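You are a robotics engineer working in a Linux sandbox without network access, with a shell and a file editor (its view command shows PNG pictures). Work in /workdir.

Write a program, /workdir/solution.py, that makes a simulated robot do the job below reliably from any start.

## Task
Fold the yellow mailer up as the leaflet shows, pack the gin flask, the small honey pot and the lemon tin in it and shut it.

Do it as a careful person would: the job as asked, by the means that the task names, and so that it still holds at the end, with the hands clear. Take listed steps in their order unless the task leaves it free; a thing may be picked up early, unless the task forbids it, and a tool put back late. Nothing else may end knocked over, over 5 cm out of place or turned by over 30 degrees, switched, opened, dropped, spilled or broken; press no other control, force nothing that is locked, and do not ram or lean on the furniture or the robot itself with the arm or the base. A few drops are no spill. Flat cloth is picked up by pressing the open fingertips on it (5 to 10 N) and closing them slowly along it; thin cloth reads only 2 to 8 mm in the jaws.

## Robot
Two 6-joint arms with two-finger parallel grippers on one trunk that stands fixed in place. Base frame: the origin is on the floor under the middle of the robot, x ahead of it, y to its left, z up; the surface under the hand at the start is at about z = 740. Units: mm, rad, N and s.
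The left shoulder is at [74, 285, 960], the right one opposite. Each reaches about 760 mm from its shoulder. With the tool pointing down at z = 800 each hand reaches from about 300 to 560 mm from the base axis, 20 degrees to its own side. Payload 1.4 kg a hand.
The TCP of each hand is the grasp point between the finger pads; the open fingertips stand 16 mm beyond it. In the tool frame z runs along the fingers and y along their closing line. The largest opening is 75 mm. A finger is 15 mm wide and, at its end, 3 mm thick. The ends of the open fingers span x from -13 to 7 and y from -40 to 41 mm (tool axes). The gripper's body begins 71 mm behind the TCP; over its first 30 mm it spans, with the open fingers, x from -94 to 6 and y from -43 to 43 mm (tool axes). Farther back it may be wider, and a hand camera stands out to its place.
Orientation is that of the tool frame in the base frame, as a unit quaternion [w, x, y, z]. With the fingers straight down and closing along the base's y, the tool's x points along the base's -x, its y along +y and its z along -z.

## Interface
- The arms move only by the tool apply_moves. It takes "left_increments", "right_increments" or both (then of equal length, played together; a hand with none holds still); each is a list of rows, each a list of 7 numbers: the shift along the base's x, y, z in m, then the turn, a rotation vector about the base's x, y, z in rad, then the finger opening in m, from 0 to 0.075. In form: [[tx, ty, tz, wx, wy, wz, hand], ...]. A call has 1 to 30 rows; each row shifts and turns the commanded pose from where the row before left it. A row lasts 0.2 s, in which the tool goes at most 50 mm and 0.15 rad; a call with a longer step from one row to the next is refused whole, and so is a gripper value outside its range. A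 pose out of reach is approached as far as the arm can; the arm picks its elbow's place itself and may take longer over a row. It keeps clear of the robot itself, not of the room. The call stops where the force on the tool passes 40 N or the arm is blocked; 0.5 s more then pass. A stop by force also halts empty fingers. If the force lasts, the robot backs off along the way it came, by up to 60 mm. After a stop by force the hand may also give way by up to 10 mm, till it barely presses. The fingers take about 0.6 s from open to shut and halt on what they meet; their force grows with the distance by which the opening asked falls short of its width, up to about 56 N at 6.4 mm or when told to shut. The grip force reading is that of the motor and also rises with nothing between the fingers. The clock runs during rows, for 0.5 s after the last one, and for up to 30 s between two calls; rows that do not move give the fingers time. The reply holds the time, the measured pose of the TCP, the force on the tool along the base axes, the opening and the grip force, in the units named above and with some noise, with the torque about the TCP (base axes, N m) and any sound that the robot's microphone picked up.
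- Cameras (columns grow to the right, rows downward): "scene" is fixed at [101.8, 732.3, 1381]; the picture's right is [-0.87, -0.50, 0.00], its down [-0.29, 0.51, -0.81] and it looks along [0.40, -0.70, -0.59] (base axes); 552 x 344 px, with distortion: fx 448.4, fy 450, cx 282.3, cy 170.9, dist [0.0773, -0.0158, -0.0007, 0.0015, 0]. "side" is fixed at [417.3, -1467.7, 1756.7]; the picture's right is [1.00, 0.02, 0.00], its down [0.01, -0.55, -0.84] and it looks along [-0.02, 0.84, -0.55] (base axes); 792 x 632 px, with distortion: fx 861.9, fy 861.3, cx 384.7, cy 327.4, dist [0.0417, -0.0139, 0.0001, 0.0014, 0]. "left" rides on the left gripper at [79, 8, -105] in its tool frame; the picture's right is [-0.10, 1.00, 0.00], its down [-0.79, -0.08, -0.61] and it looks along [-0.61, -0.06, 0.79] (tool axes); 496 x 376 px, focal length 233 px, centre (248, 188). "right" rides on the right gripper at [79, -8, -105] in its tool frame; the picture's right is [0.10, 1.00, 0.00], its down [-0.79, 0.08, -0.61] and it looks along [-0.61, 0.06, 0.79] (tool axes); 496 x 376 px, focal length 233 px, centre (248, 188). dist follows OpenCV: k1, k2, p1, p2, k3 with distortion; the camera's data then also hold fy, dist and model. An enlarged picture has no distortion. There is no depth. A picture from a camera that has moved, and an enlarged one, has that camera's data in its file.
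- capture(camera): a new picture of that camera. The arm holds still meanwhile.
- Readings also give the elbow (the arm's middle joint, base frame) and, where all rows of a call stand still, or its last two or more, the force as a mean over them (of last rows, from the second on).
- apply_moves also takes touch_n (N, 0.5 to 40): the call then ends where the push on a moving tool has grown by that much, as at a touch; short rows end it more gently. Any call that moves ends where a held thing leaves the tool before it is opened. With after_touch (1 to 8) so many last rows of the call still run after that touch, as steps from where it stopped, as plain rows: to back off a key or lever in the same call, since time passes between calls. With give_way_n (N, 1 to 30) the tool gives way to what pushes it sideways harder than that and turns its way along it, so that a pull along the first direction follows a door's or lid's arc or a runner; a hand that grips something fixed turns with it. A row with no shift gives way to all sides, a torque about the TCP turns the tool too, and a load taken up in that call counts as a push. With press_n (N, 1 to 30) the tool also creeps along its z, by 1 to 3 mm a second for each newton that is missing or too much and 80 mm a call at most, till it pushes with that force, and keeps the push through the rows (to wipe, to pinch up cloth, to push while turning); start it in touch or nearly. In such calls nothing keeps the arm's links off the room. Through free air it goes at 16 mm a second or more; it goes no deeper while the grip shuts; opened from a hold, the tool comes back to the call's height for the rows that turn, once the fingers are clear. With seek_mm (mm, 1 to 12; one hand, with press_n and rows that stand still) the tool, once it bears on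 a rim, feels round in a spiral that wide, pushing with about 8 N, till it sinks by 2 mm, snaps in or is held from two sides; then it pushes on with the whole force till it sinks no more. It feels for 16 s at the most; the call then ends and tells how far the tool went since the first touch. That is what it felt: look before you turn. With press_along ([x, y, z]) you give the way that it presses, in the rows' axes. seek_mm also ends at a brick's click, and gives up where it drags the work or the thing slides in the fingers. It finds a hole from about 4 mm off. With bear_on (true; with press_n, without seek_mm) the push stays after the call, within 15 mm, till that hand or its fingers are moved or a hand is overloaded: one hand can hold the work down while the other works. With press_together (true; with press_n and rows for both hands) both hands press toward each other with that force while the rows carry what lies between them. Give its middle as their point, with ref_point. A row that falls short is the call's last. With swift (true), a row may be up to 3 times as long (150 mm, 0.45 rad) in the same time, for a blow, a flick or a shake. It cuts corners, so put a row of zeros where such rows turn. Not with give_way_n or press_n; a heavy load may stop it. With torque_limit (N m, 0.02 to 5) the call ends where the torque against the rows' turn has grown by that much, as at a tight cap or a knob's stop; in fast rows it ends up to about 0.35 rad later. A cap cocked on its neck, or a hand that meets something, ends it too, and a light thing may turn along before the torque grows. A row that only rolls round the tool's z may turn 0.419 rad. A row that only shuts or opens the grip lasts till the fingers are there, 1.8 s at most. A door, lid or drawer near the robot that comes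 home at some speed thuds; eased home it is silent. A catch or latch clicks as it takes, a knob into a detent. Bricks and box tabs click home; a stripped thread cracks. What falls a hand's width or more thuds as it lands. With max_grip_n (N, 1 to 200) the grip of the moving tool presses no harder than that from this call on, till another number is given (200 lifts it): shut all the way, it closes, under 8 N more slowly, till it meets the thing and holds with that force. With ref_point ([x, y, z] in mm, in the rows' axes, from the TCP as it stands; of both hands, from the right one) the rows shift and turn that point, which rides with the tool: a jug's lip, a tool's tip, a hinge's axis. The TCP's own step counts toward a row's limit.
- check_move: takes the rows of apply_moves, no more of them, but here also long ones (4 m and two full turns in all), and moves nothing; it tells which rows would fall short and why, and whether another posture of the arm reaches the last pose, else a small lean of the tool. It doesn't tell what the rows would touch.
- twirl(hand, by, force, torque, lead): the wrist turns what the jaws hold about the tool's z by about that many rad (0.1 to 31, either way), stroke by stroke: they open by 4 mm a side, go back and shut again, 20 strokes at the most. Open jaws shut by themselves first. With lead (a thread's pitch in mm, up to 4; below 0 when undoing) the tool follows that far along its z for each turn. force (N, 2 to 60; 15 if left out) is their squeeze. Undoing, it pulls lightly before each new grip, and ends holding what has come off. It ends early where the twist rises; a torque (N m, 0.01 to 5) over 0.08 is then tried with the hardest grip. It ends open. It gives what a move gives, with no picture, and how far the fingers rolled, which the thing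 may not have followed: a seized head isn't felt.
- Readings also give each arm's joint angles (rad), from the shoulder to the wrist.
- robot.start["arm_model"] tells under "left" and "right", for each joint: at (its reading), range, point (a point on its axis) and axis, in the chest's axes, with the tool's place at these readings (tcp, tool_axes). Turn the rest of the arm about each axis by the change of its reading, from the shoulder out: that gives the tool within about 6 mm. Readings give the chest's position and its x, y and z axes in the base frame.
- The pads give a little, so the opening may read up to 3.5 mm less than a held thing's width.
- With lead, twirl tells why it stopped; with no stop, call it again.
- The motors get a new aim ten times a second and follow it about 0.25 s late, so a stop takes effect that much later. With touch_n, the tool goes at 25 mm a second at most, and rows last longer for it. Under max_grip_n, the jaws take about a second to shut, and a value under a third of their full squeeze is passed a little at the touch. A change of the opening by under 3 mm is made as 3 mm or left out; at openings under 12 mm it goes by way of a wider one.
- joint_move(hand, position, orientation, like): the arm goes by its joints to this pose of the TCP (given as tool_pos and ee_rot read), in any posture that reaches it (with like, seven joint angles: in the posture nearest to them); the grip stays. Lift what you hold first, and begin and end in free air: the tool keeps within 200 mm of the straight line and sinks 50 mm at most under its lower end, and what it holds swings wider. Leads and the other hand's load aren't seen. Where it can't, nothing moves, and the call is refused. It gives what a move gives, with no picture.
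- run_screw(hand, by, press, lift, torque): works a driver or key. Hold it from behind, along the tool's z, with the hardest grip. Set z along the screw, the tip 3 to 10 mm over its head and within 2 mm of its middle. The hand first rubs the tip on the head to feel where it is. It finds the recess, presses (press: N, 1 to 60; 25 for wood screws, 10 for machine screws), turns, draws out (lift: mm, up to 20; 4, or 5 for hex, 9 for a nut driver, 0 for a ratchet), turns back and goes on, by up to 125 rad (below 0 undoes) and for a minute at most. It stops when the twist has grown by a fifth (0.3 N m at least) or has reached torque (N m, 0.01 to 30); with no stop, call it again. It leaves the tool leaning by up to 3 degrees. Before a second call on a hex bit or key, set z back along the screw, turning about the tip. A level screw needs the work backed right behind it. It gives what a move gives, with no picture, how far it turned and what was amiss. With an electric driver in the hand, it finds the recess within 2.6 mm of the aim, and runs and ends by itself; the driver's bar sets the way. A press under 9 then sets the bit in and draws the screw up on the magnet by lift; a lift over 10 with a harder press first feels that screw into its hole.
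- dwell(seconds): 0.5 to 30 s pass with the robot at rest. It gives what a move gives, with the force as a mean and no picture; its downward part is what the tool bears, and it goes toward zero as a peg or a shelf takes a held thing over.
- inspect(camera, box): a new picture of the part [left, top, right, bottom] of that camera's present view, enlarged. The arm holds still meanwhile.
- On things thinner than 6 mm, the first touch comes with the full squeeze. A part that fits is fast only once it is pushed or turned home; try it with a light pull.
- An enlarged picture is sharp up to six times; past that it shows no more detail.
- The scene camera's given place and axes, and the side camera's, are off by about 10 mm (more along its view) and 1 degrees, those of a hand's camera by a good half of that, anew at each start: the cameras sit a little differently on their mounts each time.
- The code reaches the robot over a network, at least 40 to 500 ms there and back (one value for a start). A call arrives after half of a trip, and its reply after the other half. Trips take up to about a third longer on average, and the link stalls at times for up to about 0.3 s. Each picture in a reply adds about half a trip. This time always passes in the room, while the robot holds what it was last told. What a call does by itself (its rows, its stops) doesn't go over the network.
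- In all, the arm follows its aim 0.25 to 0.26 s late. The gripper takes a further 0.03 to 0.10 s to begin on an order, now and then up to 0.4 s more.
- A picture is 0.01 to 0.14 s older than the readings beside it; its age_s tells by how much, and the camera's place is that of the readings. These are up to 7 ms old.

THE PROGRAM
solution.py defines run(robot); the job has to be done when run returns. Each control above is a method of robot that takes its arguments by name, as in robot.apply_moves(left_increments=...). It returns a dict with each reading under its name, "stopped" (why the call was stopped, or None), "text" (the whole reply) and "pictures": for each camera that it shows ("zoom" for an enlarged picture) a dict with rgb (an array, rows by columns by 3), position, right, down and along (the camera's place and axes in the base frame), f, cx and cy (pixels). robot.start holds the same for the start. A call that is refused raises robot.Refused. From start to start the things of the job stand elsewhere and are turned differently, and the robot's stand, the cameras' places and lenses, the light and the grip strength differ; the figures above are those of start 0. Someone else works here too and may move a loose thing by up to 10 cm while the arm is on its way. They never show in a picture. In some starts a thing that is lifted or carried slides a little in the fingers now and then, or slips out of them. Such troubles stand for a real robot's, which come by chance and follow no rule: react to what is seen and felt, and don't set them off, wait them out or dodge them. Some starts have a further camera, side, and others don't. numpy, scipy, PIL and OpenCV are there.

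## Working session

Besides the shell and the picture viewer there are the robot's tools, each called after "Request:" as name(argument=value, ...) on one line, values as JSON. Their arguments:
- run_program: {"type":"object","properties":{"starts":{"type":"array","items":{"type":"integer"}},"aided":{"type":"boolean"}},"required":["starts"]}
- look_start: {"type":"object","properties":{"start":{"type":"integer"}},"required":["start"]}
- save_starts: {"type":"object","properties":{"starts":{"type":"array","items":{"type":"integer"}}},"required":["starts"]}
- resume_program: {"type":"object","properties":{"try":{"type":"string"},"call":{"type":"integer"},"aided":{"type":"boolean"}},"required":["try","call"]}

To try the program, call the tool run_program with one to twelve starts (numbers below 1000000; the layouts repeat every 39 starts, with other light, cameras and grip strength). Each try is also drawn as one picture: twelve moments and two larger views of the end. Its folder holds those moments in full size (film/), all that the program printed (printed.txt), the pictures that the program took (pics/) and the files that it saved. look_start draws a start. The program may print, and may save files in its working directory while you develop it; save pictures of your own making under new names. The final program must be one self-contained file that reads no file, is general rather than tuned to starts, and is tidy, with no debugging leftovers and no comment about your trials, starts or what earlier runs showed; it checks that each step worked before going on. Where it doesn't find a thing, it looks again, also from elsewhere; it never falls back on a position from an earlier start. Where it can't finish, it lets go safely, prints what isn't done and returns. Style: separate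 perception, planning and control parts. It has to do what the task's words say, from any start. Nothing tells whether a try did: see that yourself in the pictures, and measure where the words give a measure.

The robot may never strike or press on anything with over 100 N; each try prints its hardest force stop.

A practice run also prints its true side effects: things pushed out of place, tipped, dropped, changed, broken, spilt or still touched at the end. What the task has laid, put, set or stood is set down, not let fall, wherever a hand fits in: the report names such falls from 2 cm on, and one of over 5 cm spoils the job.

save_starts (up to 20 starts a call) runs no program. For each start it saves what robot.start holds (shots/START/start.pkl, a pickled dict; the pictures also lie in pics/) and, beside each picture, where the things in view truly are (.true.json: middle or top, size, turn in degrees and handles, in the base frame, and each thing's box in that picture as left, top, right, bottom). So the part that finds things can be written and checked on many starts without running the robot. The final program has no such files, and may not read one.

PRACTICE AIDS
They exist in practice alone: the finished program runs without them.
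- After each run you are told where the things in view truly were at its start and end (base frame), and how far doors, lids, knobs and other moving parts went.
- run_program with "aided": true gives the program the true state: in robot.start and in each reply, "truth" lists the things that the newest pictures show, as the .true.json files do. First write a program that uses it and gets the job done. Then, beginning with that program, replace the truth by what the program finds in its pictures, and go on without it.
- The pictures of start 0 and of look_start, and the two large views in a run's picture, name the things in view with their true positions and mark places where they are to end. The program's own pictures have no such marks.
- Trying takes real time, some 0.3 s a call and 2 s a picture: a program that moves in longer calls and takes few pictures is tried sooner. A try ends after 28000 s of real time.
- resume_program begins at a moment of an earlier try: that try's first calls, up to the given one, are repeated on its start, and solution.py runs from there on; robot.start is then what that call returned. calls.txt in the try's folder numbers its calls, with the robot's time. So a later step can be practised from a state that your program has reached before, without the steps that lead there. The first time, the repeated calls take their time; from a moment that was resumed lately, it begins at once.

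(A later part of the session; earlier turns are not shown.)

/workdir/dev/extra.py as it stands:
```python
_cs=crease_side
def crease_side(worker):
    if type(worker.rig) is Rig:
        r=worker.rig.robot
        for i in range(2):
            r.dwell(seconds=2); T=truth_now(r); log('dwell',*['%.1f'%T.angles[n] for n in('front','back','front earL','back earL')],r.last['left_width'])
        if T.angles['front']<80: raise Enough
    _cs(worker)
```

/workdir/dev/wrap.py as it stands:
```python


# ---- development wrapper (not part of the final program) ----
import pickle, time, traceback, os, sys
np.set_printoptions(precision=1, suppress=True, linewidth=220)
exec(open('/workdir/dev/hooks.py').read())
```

```bash
cd /workdir && cat build.sh && cat sum.sh && wc -l src/*.py
```

```text
#!/bin/bash
cd /workdir; cat src/*.py > solution.py
[ "$1" = final ] || cat dev/wrap.py >> solution.py
python3 -c "import ast;ast.parse(open('solution.py').read())"
#!/bin/bash
for d in runs/$1_start*; do echo "== ${d##*start} $(grep STOCK $d/log.txt | tail -1 | sed 's/.*|//; s/front=.*iL=[0-9]*//' | cut -c1-120) | $(tail -2 $d/log.txt | grep -o 'Not done.*')"; grep "PRINT Setb" $d/log.txt | cut -c31-150 | uniq -c | head -5; done
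   116 src/10_geometry.py
   112 src/20_arm.py
   164 src/30_mailer.py
   382 src/40_vision.py
    58 src/42_track.py
   158 src/45_find.py
   399 src/50_plan.py
   446 src/60_control.py
   105 src/70_survey.py
    53 src/72_things.py
    96 src/74_flat.py
   185 src/76_walls.py
    62 src/78_pack.py
   170 src/80_lid.py
   234 src/90_job.py
  2740 total
```

```bash
cd /workdir && cat src/80_lid.py
```

```text
# ======================================================================================
# Skills: creasing the wings and the tuck flap, and shutting the lid
# ======================================================================================

def pinch_wing(stance):
    def aim():
        return on_wing(stance.angle('wing'), stance.angle('lid'), max(12, stance.angle('wing')), width=40)

    stance.approach(lambda: aim().back(50), {'wing': 5})
    stance.move(aim(), step=12)
    stance.pinch(0.8, 5.5, 'a wing')
    stance.expect({'wing': max(12, stance.angle('wing'))})


def twist_wings(rig):
    """Crease both wings at once, so that the twists cancel and the tray stays put."""
    stances = Stance(rig, RIGHT), Stance(rig, LEFT)
    for stance in stances:
        pinch_wing(stance)
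    together(rig, {stance: [on_wing(fold, stance.angle('lid')) for fold, in between([[stance.angle('wing')], [88], [55]], (6, 3))]
                   for stance in stances}, step=8)
    for stance in stances:
        stance.release(26, 45)
        stance.expect({'wing': 43})


def fold_wing(rig, side):
    """Squeeze a creased wing against the lid, so far that it springs back to stand just past square."""
    worker, holder = Stance(rig, side), Stance(rig, -side)
    pinch_side(holder)
    holder.move(Goal(force=-5 * Z))

    def aim():
        return round_wing(worker.angle('wing') - 13, worker.angle('lid'), 12)

    worker.approach(lambda: aim().moved(38 * X), {'wing': 5}, 2, exact=False)
    worker.move(aim(), free=True)
    rig.settle(side)
    start, lid = worker.angle('wing'), worker.angle('lid')
    worker.move(*[round_wing(fold, lid, np.interp(fold, (125, 165), (14, CARD / 2)),
                             force=-np.interp(fold, (45, 90, 135, 165), (0, 2.5, 2.5, 1)) * X)
                  for fold in np.linspace(start, 165, 9)], step=8)
    worker.pinch(2.8, 14, 'the folded wing')
    worker.move(*[round_wing(fold, lid, 6, force=NO_FORCE) for fold in (160, 140, 120, 100)],
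                round_wing(80, lid, 8).moved(40 * X), step=10)
    worker.expect({'wing': 92})
    holder.release(30, 45)


def twist_tuck(rig, side):
    """Crease the tuck flap, while the other hand steadies the lid by a wing."""
    worker, holder = Stance(rig, side), Stance(rig, -side)
    pinch_wing(holder)

    def aim():
        return on_tuck(worker.angle('tuck'), worker.angle('lid'), max(22, worker.angle('tuck')), width=50)

    worker.approach(lambda: aim().moved((0, -8, 35)), shift=2)
    worker.move(aim(), step=12)
    worker.pinch(0.8, 5.5, 'the tuck flap')
    keys = (45, -3), (70, -8), (96, -14), (78, -7), (60, 0)
    together(rig, {worker: [on_tuck(*key) for key in keys], holder: [on_wing(holder.angle('wing'), lid) for _, lid in keys]}, step=8)
    worker.release(50, 45)
    worker.expect({'tuck': 44, 'lid': 0})
    holder.release(26, 45)


def pinch_wing_square(stance):
    """Set a wing square: farther out it lands on the side wall, farther in the tuck flap lands on it."""
    def aim():
        return on_wing(92.5, stance.angle('lid'), at=(104, 160), slant=76 - max(0, stance.angle('lid')), width=36)

    stance.approach(lambda: aim().back(55), shift=1.2)
    stance.move(aim(), step=12)
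    stance.pinch(0.8, 5.5, 'a wing')


def plant_behind(holder):
    """Plant the shut fingers on the counter behind the back wall, so that the tray cannot slide away."""
    def aim(x, y, z, **rest):
        return Goal((x, y, z), leaning(2, 48), 0, at=6 * X, **rest)

    holder.approach(lambda: aim(45, 72, 45))
    holder.move(aim(20, 66, 12), aim(20, 58, 8), aim(20, 58, -1), Goal(force=-8 * Z), step=8)


def grip_tuck(worker, slant, tilt, midway):
    """Fold the tuck flap past square and hold it so against the lid; midway is done when it stands nearly square.

    Creased any further, it would not spring against the front wall, and it is that which keeps the lid shut.
    Tells how hard the flap pushes back.
    """
    def aim():
        return round_tuck(min(90, worker.angle('tuck')) - 18, worker.angle('lid'), 16, slant, 0)

    def steps(*folds):
        return [(round_tuck(fold, lid, np.interp(fold, (90, 120), (12, 5)), slant, np.interp(fold, (70, 120), (0, tilt))), way)
                for fold in np.linspace(*folds)]

    worker.approach(lambda: aim().back(35), {'tuck': 5, 'lid': 4}, 2, exact=False)
    worker.move(aim(), free=True)
    worker.rig.settle(worker.side)
    start, lid = min(worker.angle('tuck'), 80), worker.angle('lid')
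    way = unit(about(X, lid) @ vec(0, 0.3, -1))
    force = worker.follow(steps(start, 86, int((86 - start) / 13) + 2), most=8)
    worker.expect({'tuck': 80})
    midway()
    force = 0.75 * worker.follow(steps(96, 114, 3), force, most=9)
    for _ in range(4):
        force = worker.follow([(hold_tuck(lid, slant, tilt), way)], force, most=10)
        if worker.lag() @ way < 5:
            break
    worker.expect({'tuck': 120})
    return force


def lower_lid(worker, slant, tilt, spring):
    """Swing the lid down in stages, until the held tuck flap is behind the front wall."""
    start, push = worker.angle('lid'), 1.5
    stages = [start] + [lid for lid in (12, 22, 34, 46, 56, 66) if lid > start + 5] + [75]
    for begin, end in zip(stages, stages[1:]):
        goals = [hold_tuck(lid, slant, np.interp(lid, (start, start + 20), (tilt, 26)),
                           force=about(X, lid) @ vec(0, -push, -np.interp(lid - start, (20, 55), (0.85 * spring, 0))))
                 for lid in np.linspace(begin, end, 4)[1:]]
        worker.move(*goals, step=6, hold=1)
        worker.expect({'lid': end})
        if worker.lag()[2] < -16:
            worker.move(*[hold_tuck(lid, slant, 26, force=NO_FORCE) for lid in np.linspace(end, start, 8)[1:]], step=8)
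            raise Setback('a wing caught on a side wall')
        push = np.clip(push + 0.5 * worker.shortfall(goals[-1], about(X, end) @ -Y), 0, 5)


def tuck_in(worker, slant):
    """Keep the lid down with the rear finger while the front one lets the tuck flap go, and press the lid home."""
    for keys in (((76, 42, 35, 3), (77, 52, 44, 3.5), (78, 62, 56, 3.5)), ((82, 70, 60, 4), (86, 78, 60, 4)), ((90, 84, 60, 6), (92, 86, 60, 10))):
        worker.move(*[behind_lid(lid, 184, CARD / 2, slant, tilt, width, force=-weight * Z) for lid, tilt, width, weight in keys], step=5, hold=2)
    worker.move(behind_lid(90, 184, CARD / 2, slant, 86, 60, force=NO_FORCE), behind_lid(90, 184, 50, slant, 86, 60), step=10)
    worker.expect({'lid': 90, 'tuck': 90})


def shut_lid(rig, side, slant, tilt):
    """Set the wings square, take the lid with the tuck flap folded in, and lower it home."""
    worker, holder = Stance(rig, side), Stance(rig, -side)
    pinch_wing_square(worker)
    worker.release(20, 55)
    pinch_wing_square(holder)
    spring = grip_tuck(worker, slant, tilt, partial(holder.release, 20, 55))
    rest(rig, -side)
    lower_lid(worker, slant, tilt, spring)
    tuck_in(worker, slant)


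def shut_lid_again(rig, side, slant, tilt):
    """Take a lid that sprang back half way, and lower it home."""
    worker, holder = Stance(rig, side), Stance(rig, -side)
    plant_behind(holder)
    lower_lid(worker, slant, tilt, 0.5 * grip_tuck(worker, slant, tilt, lambda: None))
    tuck_in(worker, slant)
    holder.move(Goal(force=NO_FORCE), holder.now.back(50).moved(12 * Y))


def press_lid(rig, side):
    """Press home a lid that stands ajar with its tuck flap inside."""
    presser = Stance(rig, side)
    presser.approach(lambda: on_lid(min(90, presser.angle('lid')), 35), {'lid': 5}, 2)
    presser.move(*[on_lid(lid, weight=weight) for lid, weight in ((78, 3), (85, 5), (90, 7), (92, 12))], step=5, hold=3)
    presser.move(on_lid(90), on_lid(90, 50), step=10)
    presser.expect({'lid': 90, 'tuck': 90})
```

```bash
cd /workdir && cat src/90_job.py && cat src/78_pack.py
```

```text
# ======================================================================================
# The job
# ======================================================================================

MOST_STEPS, MOST_SETBACKS, MOST_REPEATS = 70, 10, 14


@dataclass
class Work:
    """A step of the job: the ways to do it, the mailer's best pose for it, and how near to that is near enough."""
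    name: str
    ways: list
    pose: tuple
    slack: float = 30.
    makeshifts: object = ()
    things: tuple = ()


def first_ear_ways():
    """Every way to crease an ear, for a blank that lies askew."""
    braces = list(itertools.product((5, 75), (90, 45, 0, 135, -45, 180, -90, -135), (35, 15)))
    for (y, *brace), pitch, flip, wall, side, end in itertools.product(braces, (0, 15, 30), (1, -1), (-1, 1), NAMES, ENDS):
        yield partial(crease_ear, side=side, end=end, flip=flip, wall=wall, pitch=pitch, brace=(*brace, y * wall))


def folding_work(mailer):
    """The next step toward an open tray with both sides locked, or None."""
    angles, locked, square = mailer.angles, mailer.locked, (410, 0, -90)
    if locked:
        return Work('lock the second side', [partial(lock_second_side, side=-locked[0])], square) if len(locked) == 1 else None
    ears = [partial(crease_ear, side=end, end=end, flip=1, wall=wall, pitch=pitch)
            for pitch in (0, 15) for end in ENDS for wall in (-1, 1)
            if angles[f'{WALLS[wall]} ear{ENDS[end]}'] < 72 and abs(angles[WALLS[wall]]) < 12]
    flaps = [partial(crease_flap, side=end, pitch=pitch) for pitch in (0, 15) for end in ENDS
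             if sum(angles[name + ENDS[end]] for name in ('outer', 'top', 'inner')) < 10]
    if len(ears) == 8:
        return Work('crease the first ear', ears, square, makeshifts=first_ear_ways())
    if ears or flaps:
        return Work('crease the ears and flaps', ears + flaps, square, 60)
    if angles['front'] < 33:
        return Work('crease the front wall', [partial(crease_front_wall, side=side, strokes=strokes)
                                              for strokes in FRONT_STROKES for side in (LEFT, RIGHT)], square)
    begun = [end for end, mark in ENDS.items() if angles['outer' + mark] > 25]
    return Work('lock the first side', [partial(lock_first_side, side=side, strokes=strokes, grip=grip)
                                        for grip in FRONT_GRIPS for strokes in BACK_STROKES for side in begun or NAMES], square)


def packing_work(rig):
    """The next step toward having all things in the tray, or None."""
    world = rig.world
    if 'flask' in world.packed and world.packed['flask'][1] < 15:
        return Work('make room before the flask', [partial(make_room, side=side, pitch=pitch)
                                                   for pitch in (10, 20, 0) for side in NAMES], (395, 0, -45), 300)
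    for name in world.unpacked():
        rig.require(name in world.things, f'the {name} was not found')
        side, flask = RIGHT if world.things[name].y < 0 else LEFT, name == 'flask'
        grips = handy_grips(rig, side, name, PACKING_PITCHES[name], world.mailer.pose)
        fetch = not grips and plan_parking(rig, name, Rehearsal(rig).swept())
        if fetch:
            return Work(f'fetch the {name}', [fetch], world.mailer.pose, things=SIZES)
        grips = grips or handy_grips(rig, side, name, PACKING_PITCHES[name])
        ways = [partial(pack_flask, side=side, grip=grip) if flask else partial(pack_round, side=side, name=name, grip=grip)
                for grip in grips]
        return Work(f'pack the {name}', ways, (395, 0, -90 - side * (45 if flask else 30)), 150, things=[name])
    return None


def shutting_work(mailer):
    """The next step toward a shut lid, or None."""
    angles, square = mailer.angles, (402, 0, -90)
    wings = {end: angles['wing' + mark] for end, mark in ENDS.items()}
    if angles['lid'] > 62:
        return Work('press the lid home', [partial(press_lid, side=side) for side in NAMES], square, 300) if angles['lid'] < 87 else None
    grips = [dict(side=side, slant=slant, tilt=tilt) for tilt in (14, 7) for slant in (35, 42) for side in NAMES]
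    if angles['lid'] > 25:
        return Work('shut the lid again', [partial(shut_lid_again, **grip) for grip in grips], square, 120)
    if min(wings.values()) < 25:
        return Work('crease the wings', [partial(twist_wings)], square)
    if angles['tuck'] < 22:
        return Work('crease the tuck flap', [partial(twist_tuck, side=side) for side in NAMES], square)
    if min(wings.values()) < 72:
        return Work('fold a wing in', [partial(fold_wing, side=end) for end in ENDS if wings[end] < 72], square)
    return Work('shut the lid', [partial(shut_lid, **grip) for grip in grips], square)


def next_work(rig):
    return folding_work(rig.world.mailer) or packing_work(rig) or shutting_work(rig.world.mailer)


def handles(mailer):
    """The ways to take hold of the mailer and slide it, the plainest first."""
    sides = [(side, end) for end in ENDS for side in (end, -end)]
    sides.sort(key=lambda pair: -pair[0] * pair[1] * sin(-mailer.yaw))
    if mailer.locked:
        slide = slide_by_front if mailer.angles['lid'] > 14 else slide_by_side
        return [partial(slide, side=side, end=end, pitch=pitch) for pitch in (46, 35, 20) for side, end in sides if end in mailer.locked]
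    ears = [(side, end, wall) for wall in sorted(WALLS, key=lambda wall: mailer.angles[WALLS[wall]] > 12)
            for side, end in sides if mailer.angles[f'{WALLS[wall]} ear{ENDS[end]}'] > 72]
    return [partial(slide_by_ear, side=side, end=end, flip=flip, wall=wall * flip, pitch=pitch)
            for flip in (1, -1) for pitch in (10, 30, -10) for side, end, wall in ears]


def signature(way):
    return way.func, *(value for value in way.keywords.values() if isinstance(value, (int, str)))


def first_feasible(rig, ways, **setting):
    """The first way that passes its rehearsal; ways that were tried again and again come last."""
    ways = sorted(filter(None, ways), key=lambda way: rig.tries[signature(way)] // 2)
    return next((way for way in ways if Rehearsal(rig, **setting).passes(way)), None)


def plan_slide(rig, target):
    """A slide that takes the mailer to the target, or at least a good part of the way."""
    paths = list(itertools.islice(slides(rig.world, target), 4))
    cuts = [poses[:int(np.ceil(share * len(poses)))] for share in (1, 0.7, 0.45, 0.25) for poses in paths]
    return first_feasible(rig, (partial(handle, poses=poses) for poses in cuts for handle in handles(rig.world.mailer)
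                                if pose_gap(rig.world.mailer.pose, poses[-1]) > 6))


def plan_move(rig, work, gain=-np.inf, count=60, caution=2, spacing=1.):
    """A slide to one of the best poses at which the work can be done, if that is better by the gain."""
    world, wanted, dead_ends = rig.world, vec(*work.pose), 0
    for target in itertools.islice(poses_near(world, wanted, spacing), count * bool(handles(world.mailer))):
        if dead_ends > 2 or pose_gap(world.mailer.pose, wanted) < pose_gap(target, wanted) + gain:
            break
        if first_feasible(rig, work.ways, pose=target, things=work.things, caution=caution):
            slide = plan_slide(rig, target)
            if slide:
                return slide
            dead_ends += 1
    return None


def plan_work(rig, work):
    """The work itself if it can be done where the mailer lies, or else a slide to where it can."""
    here = first_feasible(rig, work.ways, things=work.things)
    if here:
        return plan_move(rig, work, work.slack) or here
    searches = (120, 2, 1), (200, 1, 0.5), (600, 0, 0.5)
    moves = (plan_move(rig, work, -np.inf, *search) for search in searches)
    skill = next(filter(None, moves), None) or first_feasible(rig, work.makeshifts)
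    rig.require(skill, f'no way was found to {work.name}', Infeasible)
    return skill


def handy_grips(rig, side, name, pitches, pose=None):
    """The grips with which a hand can take a thing where it is; given the mailer's pose, with room to spare."""
    return [grip for grip in grips_of(name, side, pitches)
            if Rehearsal(rig, pose, SIZES).passes(partial(pick, side=side, name=name, yaw=grip[0], pitch=grip[1]))]


def plan_parking(rig, name, swept):
    """A way to set a thing down clear of the swept spheres, where it is easy to take again."""
    world, thing = rig.world, rig.world.things[name]
    for side in sorted(NAMES, key=lambda side: side * thing.y):
        grips = handy_grips(rig, side, name, (10, 0, 25, 40, 50))
        for spot in itertools.islice(parking_places(world, thing, swept, vec(410, 0)), 40 * bool(grips)):
            for grip, heading in itertools.product(grips[:3], side * vec(15, 50, -20)):
                flask = name == 'flask'
                target = Thing(name, *spot[:2], heading - grip[0] * flask)
                way = partial(park, side=side, name=name, grip=grip, target=target, yaw=grip[0] if flask else heading)
                handy = grasp_of(target, way.keywords['yaw'], 5).after(rig.hands[side].goal)
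                if ARMS[side].solve(handy.place, handy.turn)[1] > 0.15 and Rehearsal(rig, things=SIZES).passes(way):
                    return way
    return None


def plan(rig, work):
    """The next skill to run: first of all, whatever stands in the way of the work is set aside."""
    skill = plan_work(rig, work)
    subjects = work.things if skill in work.ways else ()
    rehearsal = Rehearsal(rig, things=subjects)
    rehearsal.passes(skill)
    swept = rehearsal.swept()
    blocking = [name for name, thing in rig.world.things.items() if name not in subjects and room_for(thing, swept) < 8]
    return next(filter(None, (plan_parking(rig, name, swept) for name in blocking)), skill)


def let_go(rig):
    """Put back what is held; open both hands where they are, without pushing, and draw them back."""
    for side, hand in rig.hands.items():
        with contextlib.suppress(Setback):
            hand.rebase(hand.goal.width)
            rig.move({side: Goal()})
            if hand.load and hand.holds():
                put_back(rig, side)
            elif hand.load:
                rig.world.slipped[hand.load.thing.name] = rig.world.mailer.local(hand.tip(hand.load.foot))[:2]
    for side, hand in rig.hands.items():
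        with contextlib.suppress(Setback):
            hand.load = None
            rig.move({side: Goal(width=min(OPEN, hand.width + 14))}, hold=3, max_grip_n=200)
            if hand.goal.place[2] < TABLE + 240:
                rig.move({side: hand.goal.back(50)}, step=12)


def left_undone(world):
    """In words, what is still to do."""
    mailer = world.mailer
    parts = ['folding the mailer up'] * (not mailer or len(mailer.locked) < 2)
    parts += [f'packing the {name}' for name in world.unpacked()]
    return parts + ['shutting the lid'] * bool(parts or shutting_work(mailer))


def run(robot):
    rig, setbacks, surveyed, repeats = Rig(robot), 0, False, collections.Counter()
    for _ in range(MOST_STEPS):
        doing, skill = 'look round', None
        try:
            (take_stock if surveyed else survey)(rig)
            surveyed, work = True, next_work(rig)
            if work is None or setbacks >= MOST_SETBACKS:
                break
            doing = work.name
            repeats[doing] += 1
            if repeats[doing] > MOST_REPEATS:
                break
            skill = plan(rig, work)
            rig.tries[signature(skill)] += skill in work.ways
            skill(rig)
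            rig.caution = 0
        except Setback as setback:
            print(f'Setback while trying to {doing}: {setback}.')
            setbacks += 1
            rig.caution += isinstance(setback, Infeasible)
            if skill and skill not in work.ways:
                rig.tries[signature(skill)] += 1
            let_go(rig)
            if setbacks > MOST_SETBACKS:
                break
    undone = left_undone(rig.world)
    print('Not done: ' + ', '.join(undone) + '.' if undone else 'The mailer is folded, packed and shut.')


# ======================================================================================
# Skills: packing
# ======================================================================================

PACKING_PITCHES = {'flask': (10, 0, 20), 'pot': (21,), 'tin': (26,)}


def stow(stance, turn, way):
    """Lower the held thing into the mailer, its foot along these points, and let go of it."""
    hand, name = stance.hand, stance.hand.load.thing.name
    goals = [Goal(point, turn, 0, at=hand.load.foot) for point in way]
    stance.approach(lambda: goals[0])
    stance.keep_clear(goals, ('lid', 'tuck', 'wing'), fingers=False)
    stance.keep_clear(goals, ('inner', 'top'))
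    for goal in goals[1:]:
        stance.move(goal, step=8)
        if stance.lag()[2] < -7:
            stance.move(goals[0], step=10)
            raise Setback(f'the {name} does not get down to the floor of the mailer')
    stance.rig.require(hand.holds(), f'the {name} slipped out of the fingers')
    width, hand.load = hand.load.thing.size[1] + 10, None
    stance.rig.world.packed[name] = vec(way[-1][0] * stance.end, way[-1][1])
    stance.move(Goal(goals[-1].place - stance.lag() * (0.7, 0.7, 0), at=goals[-1].at))
    stance.move(Goal(width=width), hold=3)
    stance.move(stance.now.moved((-0.1 * way[-1][0], -5, 72)), step=15)


def pack_flask(rig, side, grip):
    """Lay the flask along the middle of the floor, with room beside its cap."""
    rest(rig, -side)
    pick(rig, side, 'flask', *grip)
    x = 10 if grip[0] == 0 else -19
    stow(Stance(rig, side), facing(90, grip[1], -4), [(x, -7, 72), (x, -3, 30), (x, -2, 12), (x, -2, 1)])


def make_room(rig, side, pitch):
    """Put the fingers between the flask and the front wall and spread them, which slides the flask to the back."""
    stance, x = Stance(rig, side), rig.world.packed['flask'][0]
    entry = Goal((1.35 * x * side, -27, 75), facing(90, pitch, 10), 0)
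    stance.approach(lambda: entry)
    stance.keep_clear([entry, entry.moved((0, 5, -63), width=30)], ('lid', 'tuck', 'wing', 'inner', 'top'))
    stance.move(entry.moved((0, -9, -43)), entry.moved((0, -9, -63)), step=8)
    blocked = stance.lag()[2] < -7
    if not blocked:
        stance.move(*[entry.moved((0, -9 + 13.5 * share, -63), width=30 * share) for share in np.linspace(0.2, 1, 5)], hold=2)
        rig.world.packed['flask'] = vec(x, 25)
    stance.move(entry.moved((0, -3, -60), width=0), entry, step=12)
    rig.require(not blocked, 'there is no gap before the flask')


def pack_round(rig, side, name, grip):
    """Stand the pot close before the flask's body, or lay the tin in the nook by its cap: the tuck flap needs room at the front."""
    body = np.sign(rig.world.packed['flask'][0]) * side
    rest(rig, -side)
    pick(rig, side, name, *grip)
    if name == 'pot':
        roll, way = 0, [(35, -24, 72), (35, -27, 36), (35, -27, 14), (35, -24, 4), (35, -18, 0.5)]
    else:
        roll, way = 9 * body, [(-42, -22, 72), (-43, -21, 38), (-44, -21, 16), (-45, -19, 7), (-47, -14, 4)]
    stow(Stance(rig, side), leaning(grip[1], roll), [(x * body, y, z) for x, y, z in way])
```

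```bash
cd /workdir && cat dev/wrap.py | head -150; cat tl.sh pr.sh
```

```text
# ---- development wrapper (not part of the final program) ----
import pickle, time, traceback, os, sys
np.set_printoptions(precision=1, suppress=True, linewidth=220)
exec(open('/workdir/dev/hooks.py').read())
#!/bin/bash
# tl.sh run 'from-pattern' [width]: log of each start of a run from the last line matching the pattern
for d in /workdir/runs/$1_*; do echo "== $(basename $d)"; n=$(grep -n "$2" $d/log.txt | ${4:-tail} -1 | cut -d: -f1); tail -n +${n:-1} $d/log.txt | cut -c1-${3:-150}; done
#!/bin/bash
# ./pr.sh RUN [context] : trouble lines of each start with the lines before
for d in runs/$1_start*; do echo "== ${d#*_}"; sed 's/front=90 back=90 //; s/feR=90 beR=90 oR=90 tR=[78][0-9] iR=\(9[789]\|100\)/R/; s/feL=90 beL=90 oL=90 tL=[78][0-9] iL=\(9[789]\|100\)/L/; s/PRINT Setback while trying to/!/; s/np.float64//g' $d/log.txt | grep -B${2:-2} "^!\|STOP\|PRINT\|Traceback\|Error\|^   at\|^END" | grep -v "^--" | cut -c1-${3:-150}; done
```

```bash
cd /workdir && cat dev/hooks.py | head -120; ls runs/136_start65; grep -n "DO\|STOCK" runs/136_start65/log.txt | sed 's/front=90 back=90 //; s/feR=90 beR=90 oR=90 tR=[78][0-9] iR=\(9[789]\|100\)/R/; s/feL=90 beL=90 oL=90 tL=[78][0-9] iL=\(9[789]\|100\)/L/' | tail -48 | cut -c1-190 | head -30
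```

```text
exec(open('/workdir/dev/truth.py').read())
LOG=[None]; DATA={'views':[],'moves':[],'fits':[]}; DEV={'tf':None}
OPT=eval(open('/workdir/dev/opt.py').read())
def log(*a):
    if LOG[0] is None: LOG[0]=open('log.txt','w')
    print_(*a,file=LOG[0],flush=True)
import builtins; print_=builtins.print
def print(*a): log('PRINT',*a)
class Spy:
    def __init__(s,r): s.r=r; s.start=r.start; s.Refused=r.Refused; s.last=r.start; s.n=0; s.truth={}; s.fresh={}; s.note(r.start)
    def note(s,r): s.fresh={t['name']:t for t in r.get('truth',[])}; s.truth.update(s.fresh)
    def __getattr__(s,k):
        def f(**kw):
            s.n+=1; r=getattr(s.r,k)(**kw); s.last=r; s.note(r)
            if r.get('stopped') or 'short by' in r['text']: log(s.n,'STOP',(r['stopped'] or '')[8:75],[l[l.rfind('('):] for l in r['text'].split('\n') if 'short by' in l][:1],caller()); DATA['moves'].append((r['text'],r['left_joint angles'],r['right_joint angles'],r['left_width'],r['right_width']))
            for l in r['text'].split('\n'):
                if l.startswith('heard'): log(s.n,l)
            return r
        return f
def caller():
    return '<'.join(f'{f.name}:{f.lineno}' for f in traceback.extract_stack()[::-1] if f.name in globals() and f.name not in('caller','run','view','look','log','together','play','_run') and f.name[0]!='<')[:70]
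def ab(n): return {'front ear':'fe','back ear':'be','outer':'o','top':'t','inner':'i','wing':'w'}.get(n[:-1],n[:-1])+n[-1]
def truth_now(spy):
    T=spy.truth
    if 'yellow mailer' not in T or DEV['tf'] is None: return None
    M=true_mailer(T); F=spy.fresh; num=0j
    for n,t in F.items():
        if n in SHORT and PANELS[SHORT[n]][0]=='base': num+=complex(t['pivot'][0]-M.x,t['pivot'][1]-M.y)*complex(*PANELS[SHORT[n]][1][:2]).conjugate()
    if abs(num): M.yaw+=0.5*wrap(np.degrees(np.angle(num))-M.yaw)
    p=DEV['tf'](M.centre); return M.at(p[0],p[1],M.yaw+DEV['dy'])
def compare(rig,tol=5):
    T=truth_now(rig.robot); M=rig.world.mailer
    if T is None: return ''
    fresh={SHORT[n] for n in rig.robot.fresh if n in SHORT}
    return 'err%s '%np.r_[T.local(M.centre)[:2],wrap(M.yaw-T.yaw)]+' '.join(f'{ab(n)}={M.angles[n]:.0f}/{T.angles[n]:.0f}' for n in CREASES if n in fresh and abs(M.angles[n]-T.angles[n])>tol)
def state(rig,names=None):
    T=truth_now(rig.robot)
    if T is None: T=rig.world.mailer
    return ' '.join(f'{ab(n)}={a:.0f}' for n,a in T.angles.items() if (abs(a)>2.5 if names is None else ab(n) in names))
def cheat(rig):
    T=truth_now(rig.robot)
    if T is not None and OPT.get('cheat'):
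        rig.world.mailer.angles.update({SHORT[n]:t['now'] for n,t in rig.robot.fresh.items() if n in SHORT})
        if OPT['cheat']>1: rig.world.mailer=rig.world.mailer.at(*T.pose)
_view=Rig.view
def view(s,side,picture=None):
    picture=picture or s.robot.capture(camera=NAMES[side])['pictures'][NAMES[side]]
    v=_view(s,side,picture); T=truth_now(s.robot); M=s.world.mailer
    pic={k:(cv2.imencode('.png',a)[1] if k=='rgb' else a) for k,a in picture.items()}
    DATA['views'].append(dict(side=side,pic=pic,width=v.width,slack=s.hands[side].slack.copy(),other=v.obstacles,T=T and (*T.pose,T.angles),M=M and (*M.pose,dict(M.angles)),
        things={n:(t.x,t.y,t.yaw,t.floor) for n,t in s.world.things.items()},tt={n:(*DEV['tf'](s.robot.truth[t]['centre']),s.robot.truth[t]['yaw']+90+DEV['dy'],s.robot.truth[t].get('tilt')) for n,t in TN.items() if T and t in s.robot.truth},
        cal=s.hands[side].calibration.value.copy(),n=s.robot.n,who=caller())); return v
Rig.view=view
_Fit=Fit.__init__
def fit_init(s,*a,**k): _Fit(s,*a,**k); DEV['fit']=s
Fit.__init__=fit_init
_look=Rig.look
def look(s,side,unsure,shift=3.,free=False):
    before=s.world.mailer; tip=s.hands[side].tip()
    try: _look(s,side,unsure,shift,free)
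    finally:
        f=DEV['fit']; log(f"  {s.robot.n} v{len(DATA['views'])-1} look {caller().split('<')[0].split(':')[0][:10]} {NAMES[side][0]} q{f.quality:.2f}/{f.expected} d{np.r_[before.local(f.mailer.centre)[:2],wrap(f.mailer.yaw-before.yaw)]} tip{(s.hands[side].tip()-tip)@before.turn}",compare(s)) if OPT.get('looks',1) or f.quality<.6 else 0; cheat(s)
Rig.look=look
_play=Rig.play
def play(s,plans,goals,hold,free,options):
    _play(s,plans,goals,hold,free,options); st=[f for f in traceback.extract_stack()[::-1] if f.name in globals() and f.name not in('play','together')]
    DATA.setdefault('cmd',[]).extend((s.robot.n,k,free,h.command.copy(),h.joints.copy(),h.push,s.robot.last[h.name+'_wrist_torque'],h.goal.force,h.goal.place-h.tip(),st[0].name) for k,h in s.hands.items() if k in plans)
    if any(f.name==OPT.get('stop') for f in st): raise Enough
    if (st[0].name in OPT.get('trace',()) or st[0].name=='follow' and st[1].name in OPT.get('trace',())) and not free:
        M=s.world.mailer; T=truth_now(s.robot) or M; old=DEV.setdefault('ang',{}); ch={n:a for n,a in T.angles.items() if abs(a-old.get(n,0))>=OPT.get('fine',1.5)}; old.update(ch)
        box=np.r_[M.local(T.centre)[:2],wrap(T.yaw-M.yaw)]; mv=norm(box-old.get('box',0))>2
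        if mv: old['box']=box
        I=lambda v:','.join('%.0f'%a for a in v)
        log('  .',s.robot.n,st[0].name[:8],*[f"{NAMES[k][0]} {I(M.local(s.hands[k].tip()))} lag {I((s.hands[k].goal.place-s.hands[k].tip())@M.turn)} w{s.hands[k].width:.1f}" for k in plans],'box '+I(box) if mv else '',*[f'{ab(n)}={a:.{int("fine" in OPT)}f}' for n,a in ch.items()])
        if OPT.get('shot')==s.robot.n: pass
Rig.play=play
_calibrate=calibrate
def calibrate(m,views):
    m=_calibrate(m,views); spy=DEV['spy']
    if m and 'yellow mailer' in spy.truth:
        T=true_mailer(spy.truth,True); DEV['frame']=(m.centre,T.centre,m.yaw-T.yaw); frame()
    return m
def frame():
    a,b,dy=DEV['frame']; DEV['dy']=dy; DEV['tf']=lambda p:a+about(Z,dy)@(vec(*p)-b)
def describe(k): return k.func.__name__+' '+' '.join(f'{a[0]}={np.round(b[-1]) if a=="poses" else np.round([b.x,b.y]) if a=="target" else np.round(b) if isinstance(b,(tuple,float)) else b}' for a,b in k.keywords.items())
def save(rig):
    w=rig.world; d=dict(mailer=(*w.mailer.pose,w.mailer.angles,w.mailer.locked),things=[vars(t) for t in w.things.values()],fixtures=[vars(b) for b in w.fixtures],counter=w.counter,done=w.packed,frame=DEV.get('frame'),truth=rig.robot.truth,
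        hands={s:({k:v for k,v in vars(h).items() if k not in('arm','calibration','goal')},vars(h.goal),(h.calibration.value,h.calibration.information)) for s,h in rig.hands.items()},base=DEV.get('base',0))
    pickle.dump(d,open(f's{rig.robot.n}.pkl','wb')); DATA['world']=d
def restore(rig,f):
    d=pickle.load(open(f,'rb')); rig.world=World(Mailer(*d['mailer']),{t['name']:Thing(**t) for t in d['things']},[Block(**b) for b in d['fixtures']],d['counter'],d['done'])
    if len(d['mailer'])==4: rig.world.mailer.locked=tuple(e for e,m in ENDS.items() if d['mailer'][3]['top'+m]+d['mailer'][3]['inner'+m]>160)
    for s,(a,g,c) in d['hands'].items(): h=rig.hands[s]; vars(h).update(a); h.goal=Goal(**g); h.calibration.value,h.calibration.information=c
    rig.robot.truth={**d['truth'],**rig.robot.truth}
    if d['frame']: DEV['frame']=d['frame']; frame()
class Enough(BaseException): pass
_plan=plan
def plan(rig,work):
    save(rig); t=time.process_time()
    if work.name==OPT.get('until') or DEV.get('setbacks',0)>=OPT.get('setbacks',99): raise Enough
    k=_plan(rig,work); log(f'{rig.robot.n} DO',describe(k),'%.1fs'%(time.process_time()-t)); return k
_survey=survey
def survey(rig):
    if rig.robot.start['clock']>5:
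        import glob
        def off(f):
            try: d=pickle.load(open(f,'rb'))
            except Exception: return 9
            return sum(norm(d['hands'][k][0]['joints']-rig.hands[k].joints) for k in NAMES)
        f=min([f for r in OPT['resume'] for f in glob.glob(f'/workdir/runs/{r}*/s*.pkl')],key=off); log('RESUME',f,'%.4f'%off(f))
        restore(rig,f); rig.robot.n=int(f.split('/s')[-1][:-4])
    else:
        _survey(rig); w=rig.world; log(rig.robot.n,'SURVEY',w.mailer.pose,vec(*w.counter),[(b.centre-b.turn@b.half)[:2] for b in w.fixtures[1:]],things(rig))
def things(rig):
    T=rig.robot.truth
    return ' '.join(f"{n}:{t.foot[:2].round()}"+(f"e{norm((t.foot-DEV['tf'](T[TN[n]]['centre']))[:2]):.0f}" if DEV['tf'] and TN[n] in T else '') for n,t in rig.world.things.items())
def inbox(rig):
    T=truth_now(rig.robot); U=rig.robot.truth
    return ' '.join(f"{n}{T.local(DEV['tf'](U[TN[n]]['centre'])).round()}"+(f"y{wrap(U[TN[n]]['yaw']+90+DEV['dy']-T.yaw):.0f}" if n=='flask' else '')+('' if TN[n] in rig.robot.fresh else '?') for n in rig.world.packed) if T else ''
_take_stock=take_stock
calls.txt
data.pkl
film
film.png
log.txt
pics
printed.txt
s117.pkl
s135.pkl
s154.pkl
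s170.pkl
s185.pkl
s199.pkl
s224.pkl
s295.pkl
s346.pkl
s373.pkl
s388.pkl
s401.pkl
s420.pkl
s447.pkl
s47.pkl
s473.pkl
s489.pkl
s512.pkl
s533.pkl
s553.pkl
s574.pkl
s626.pkl
s65.pkl
s657.pkl
s668.pkl
s678.pkl
s687.pkl
s697.pkl
s707.pkl
s716.pkl
s726.pkl
s736.pkl
s82.pkl
s99.pkl
solution.py
22:224 DO lock_first_side s=1 s=[(45, 43), (52, 90)] g=[55 25] 0.3s
25: 295 v68 STOCK q0.96 [409.  -4. -88.] err[ 2.3 -0.7  0.3] feL=87/93 iL=0/6 | front=87 back=89 R feL=93 beL=91 tL=10 iL=6 
26:295 DO lock_second_side s=-1 0.2s
29: 346 v74 STOCK q0.97 [415. -11. -92.] err[ 1.3 -1.1 -0.1]  | lid=0 tuck=-0 wR=0 wL=1 
30:346 DO pack_flask s=-1 g=[180   0] 0.1s
32: 373 v78 STOCK q0.98 [412. -11. -92.] err[ 1.8 -1.2  0.3]  | lid=-0 tuck=-0 wR=-0 wL=1 flask[19. -3. 12.]y180
33:373 DO slide_by_side s=1 e=1 p=46 p=[435.   0. -55.] 0.1s
35: 388 v82 STOCK q0.95 [437.  -1. -56.] err[-0.9 -2.2 -0.5]  | lid=-0 tuck=-0 wR=-0 wL=1 flask[19. -3. 12.]y179
36:388 DO make_room s=-1 p=10 0.0s
37: 401 v85 STOCK q0.95 [437.  -0. -56.] err[-0.9 -1.5 -0.5]  | lid=-0 tuck=-0 wR=-0 wL=1 flask[19. 22. 12.]y177
38:401 DO slide_by_side s=1 e=1 p=46 p=[ 435.    0. -120.] 0.3s
39: 420 v90 STOCK q0.90 [ 431.   -0. -118.] err[ 1.9 -0.8  0.4] tuck=6/-0 | lid=-0 tuck=-0 wR=-0 wL=1 flask[18. 23. 12.]y177
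40:420 DO pack_round s=1 n=pot g=[15. 21.] 0.1s
41: 447 v94 STOCK q0.88 [ 431.   -0. -118.] err[ 1.9 -1.5  0.4] tuck=9/-0 | lid=-0 tuck=-0 wR=-0 wL=1 flask[19. 24. 12.]y178 pot[ 35. -23.  18.]
42:447 DO pack_round s=1 n=tin g=[15. 26.] 0.1s
43: 473 v98 STOCK q0.82 [ 433.    3. -119.] err[ 2.  -1.   0.9] tuck=5/-0 | lid=0 tuck=-0 wR=-0 wL=1 flask[29. 25. 12.]y180 pot[ 37. -22.  18.] tin[-48. -16.  10.]
44:473 DO slide_by_side s=1 e=1 p=46 p=[402.   0. -90.] 0.1s
46: 489 v102 STOCK q0.98 [405.  -2. -91.] err[ 0.4 -1.4  0.3]  | lid=0 tuck=-0 wR=-0 wL=1 flask[29. 25. 12.]y-180 pot[ 37. -24.  18.] tin[-47. -16.  10.]
47:489 DO twist_wings  0.1s
48: 512 v106 STOCK q0.96 [406.  -3. -91.] err[ 1.2 -1.4  0.3]  | lid=0 tuck=-0 wR=41 wL=42 flask[29. 24. 12.]y179 pot[ 37. -26.  18.] tin[-47. -17.  10.]
49:512 DO twist_tuck s=1 0.1s
50: 533 v110 STOCK q0.92 [408.  -3. -90.] err[ 1.4 -2.1  0.1]  | lid=1 tuck=44 wR=40 wL=42 flask[30. 23. 12.]y179 pot[ 35. -28.  18.] tin[-47. -18.  10.]
51:533 DO fold_wing s=1 0.1s
52: 553 v114 STOCK q0.95 [408.  -2. -90.] err[ 1.1 -1.6  0.1] wR=92/101 | lid=-1 tuck=33 wR=101 wL=41 flask[30. 23. 12.]y179 pot[ 36. -28.  18.] tin[-48. -18.  10.]
53:553 DO fold_wing s=-1 0.1s
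54: 574 v118 STOCK q0.96 [409.  -2. -91.] err[ 1.1 -2.4 -0.2] wR=92/101 wL=92/102 | lid=-1 tuck=33 wR=101 wL=102 flask[30. 22. 12.]y179 pot[ 35. -28.  18.] tin[-48. -18.  10.]
55:574 DO shut_lid s=1 s=35 t=14 0.2s
67: 626 v123 STOCK q0.99 [408.  -3. -91.] err[ 1.6 -2.3 -0.3]  | lid=43 tuck=76 wR=92 wL=93 flask[30. 23. 12.]y179 pot[ 36. -29.  18.] tin[-48. -18.  10.]
68:626 DO shut_lid_again s=1 s=35 t=14 0.1s
76: 657 v127 STOCK q0.99 [408.  -3. -91.] err[ 1.2 -2.7 -0.1] tuck=92/102 | lid=73 tuck=102 wR=92 wL=93 flask[30. 24. 12.]y-180 pot[ 36. -29.  18.] tin[-48. -18.  10.]
```

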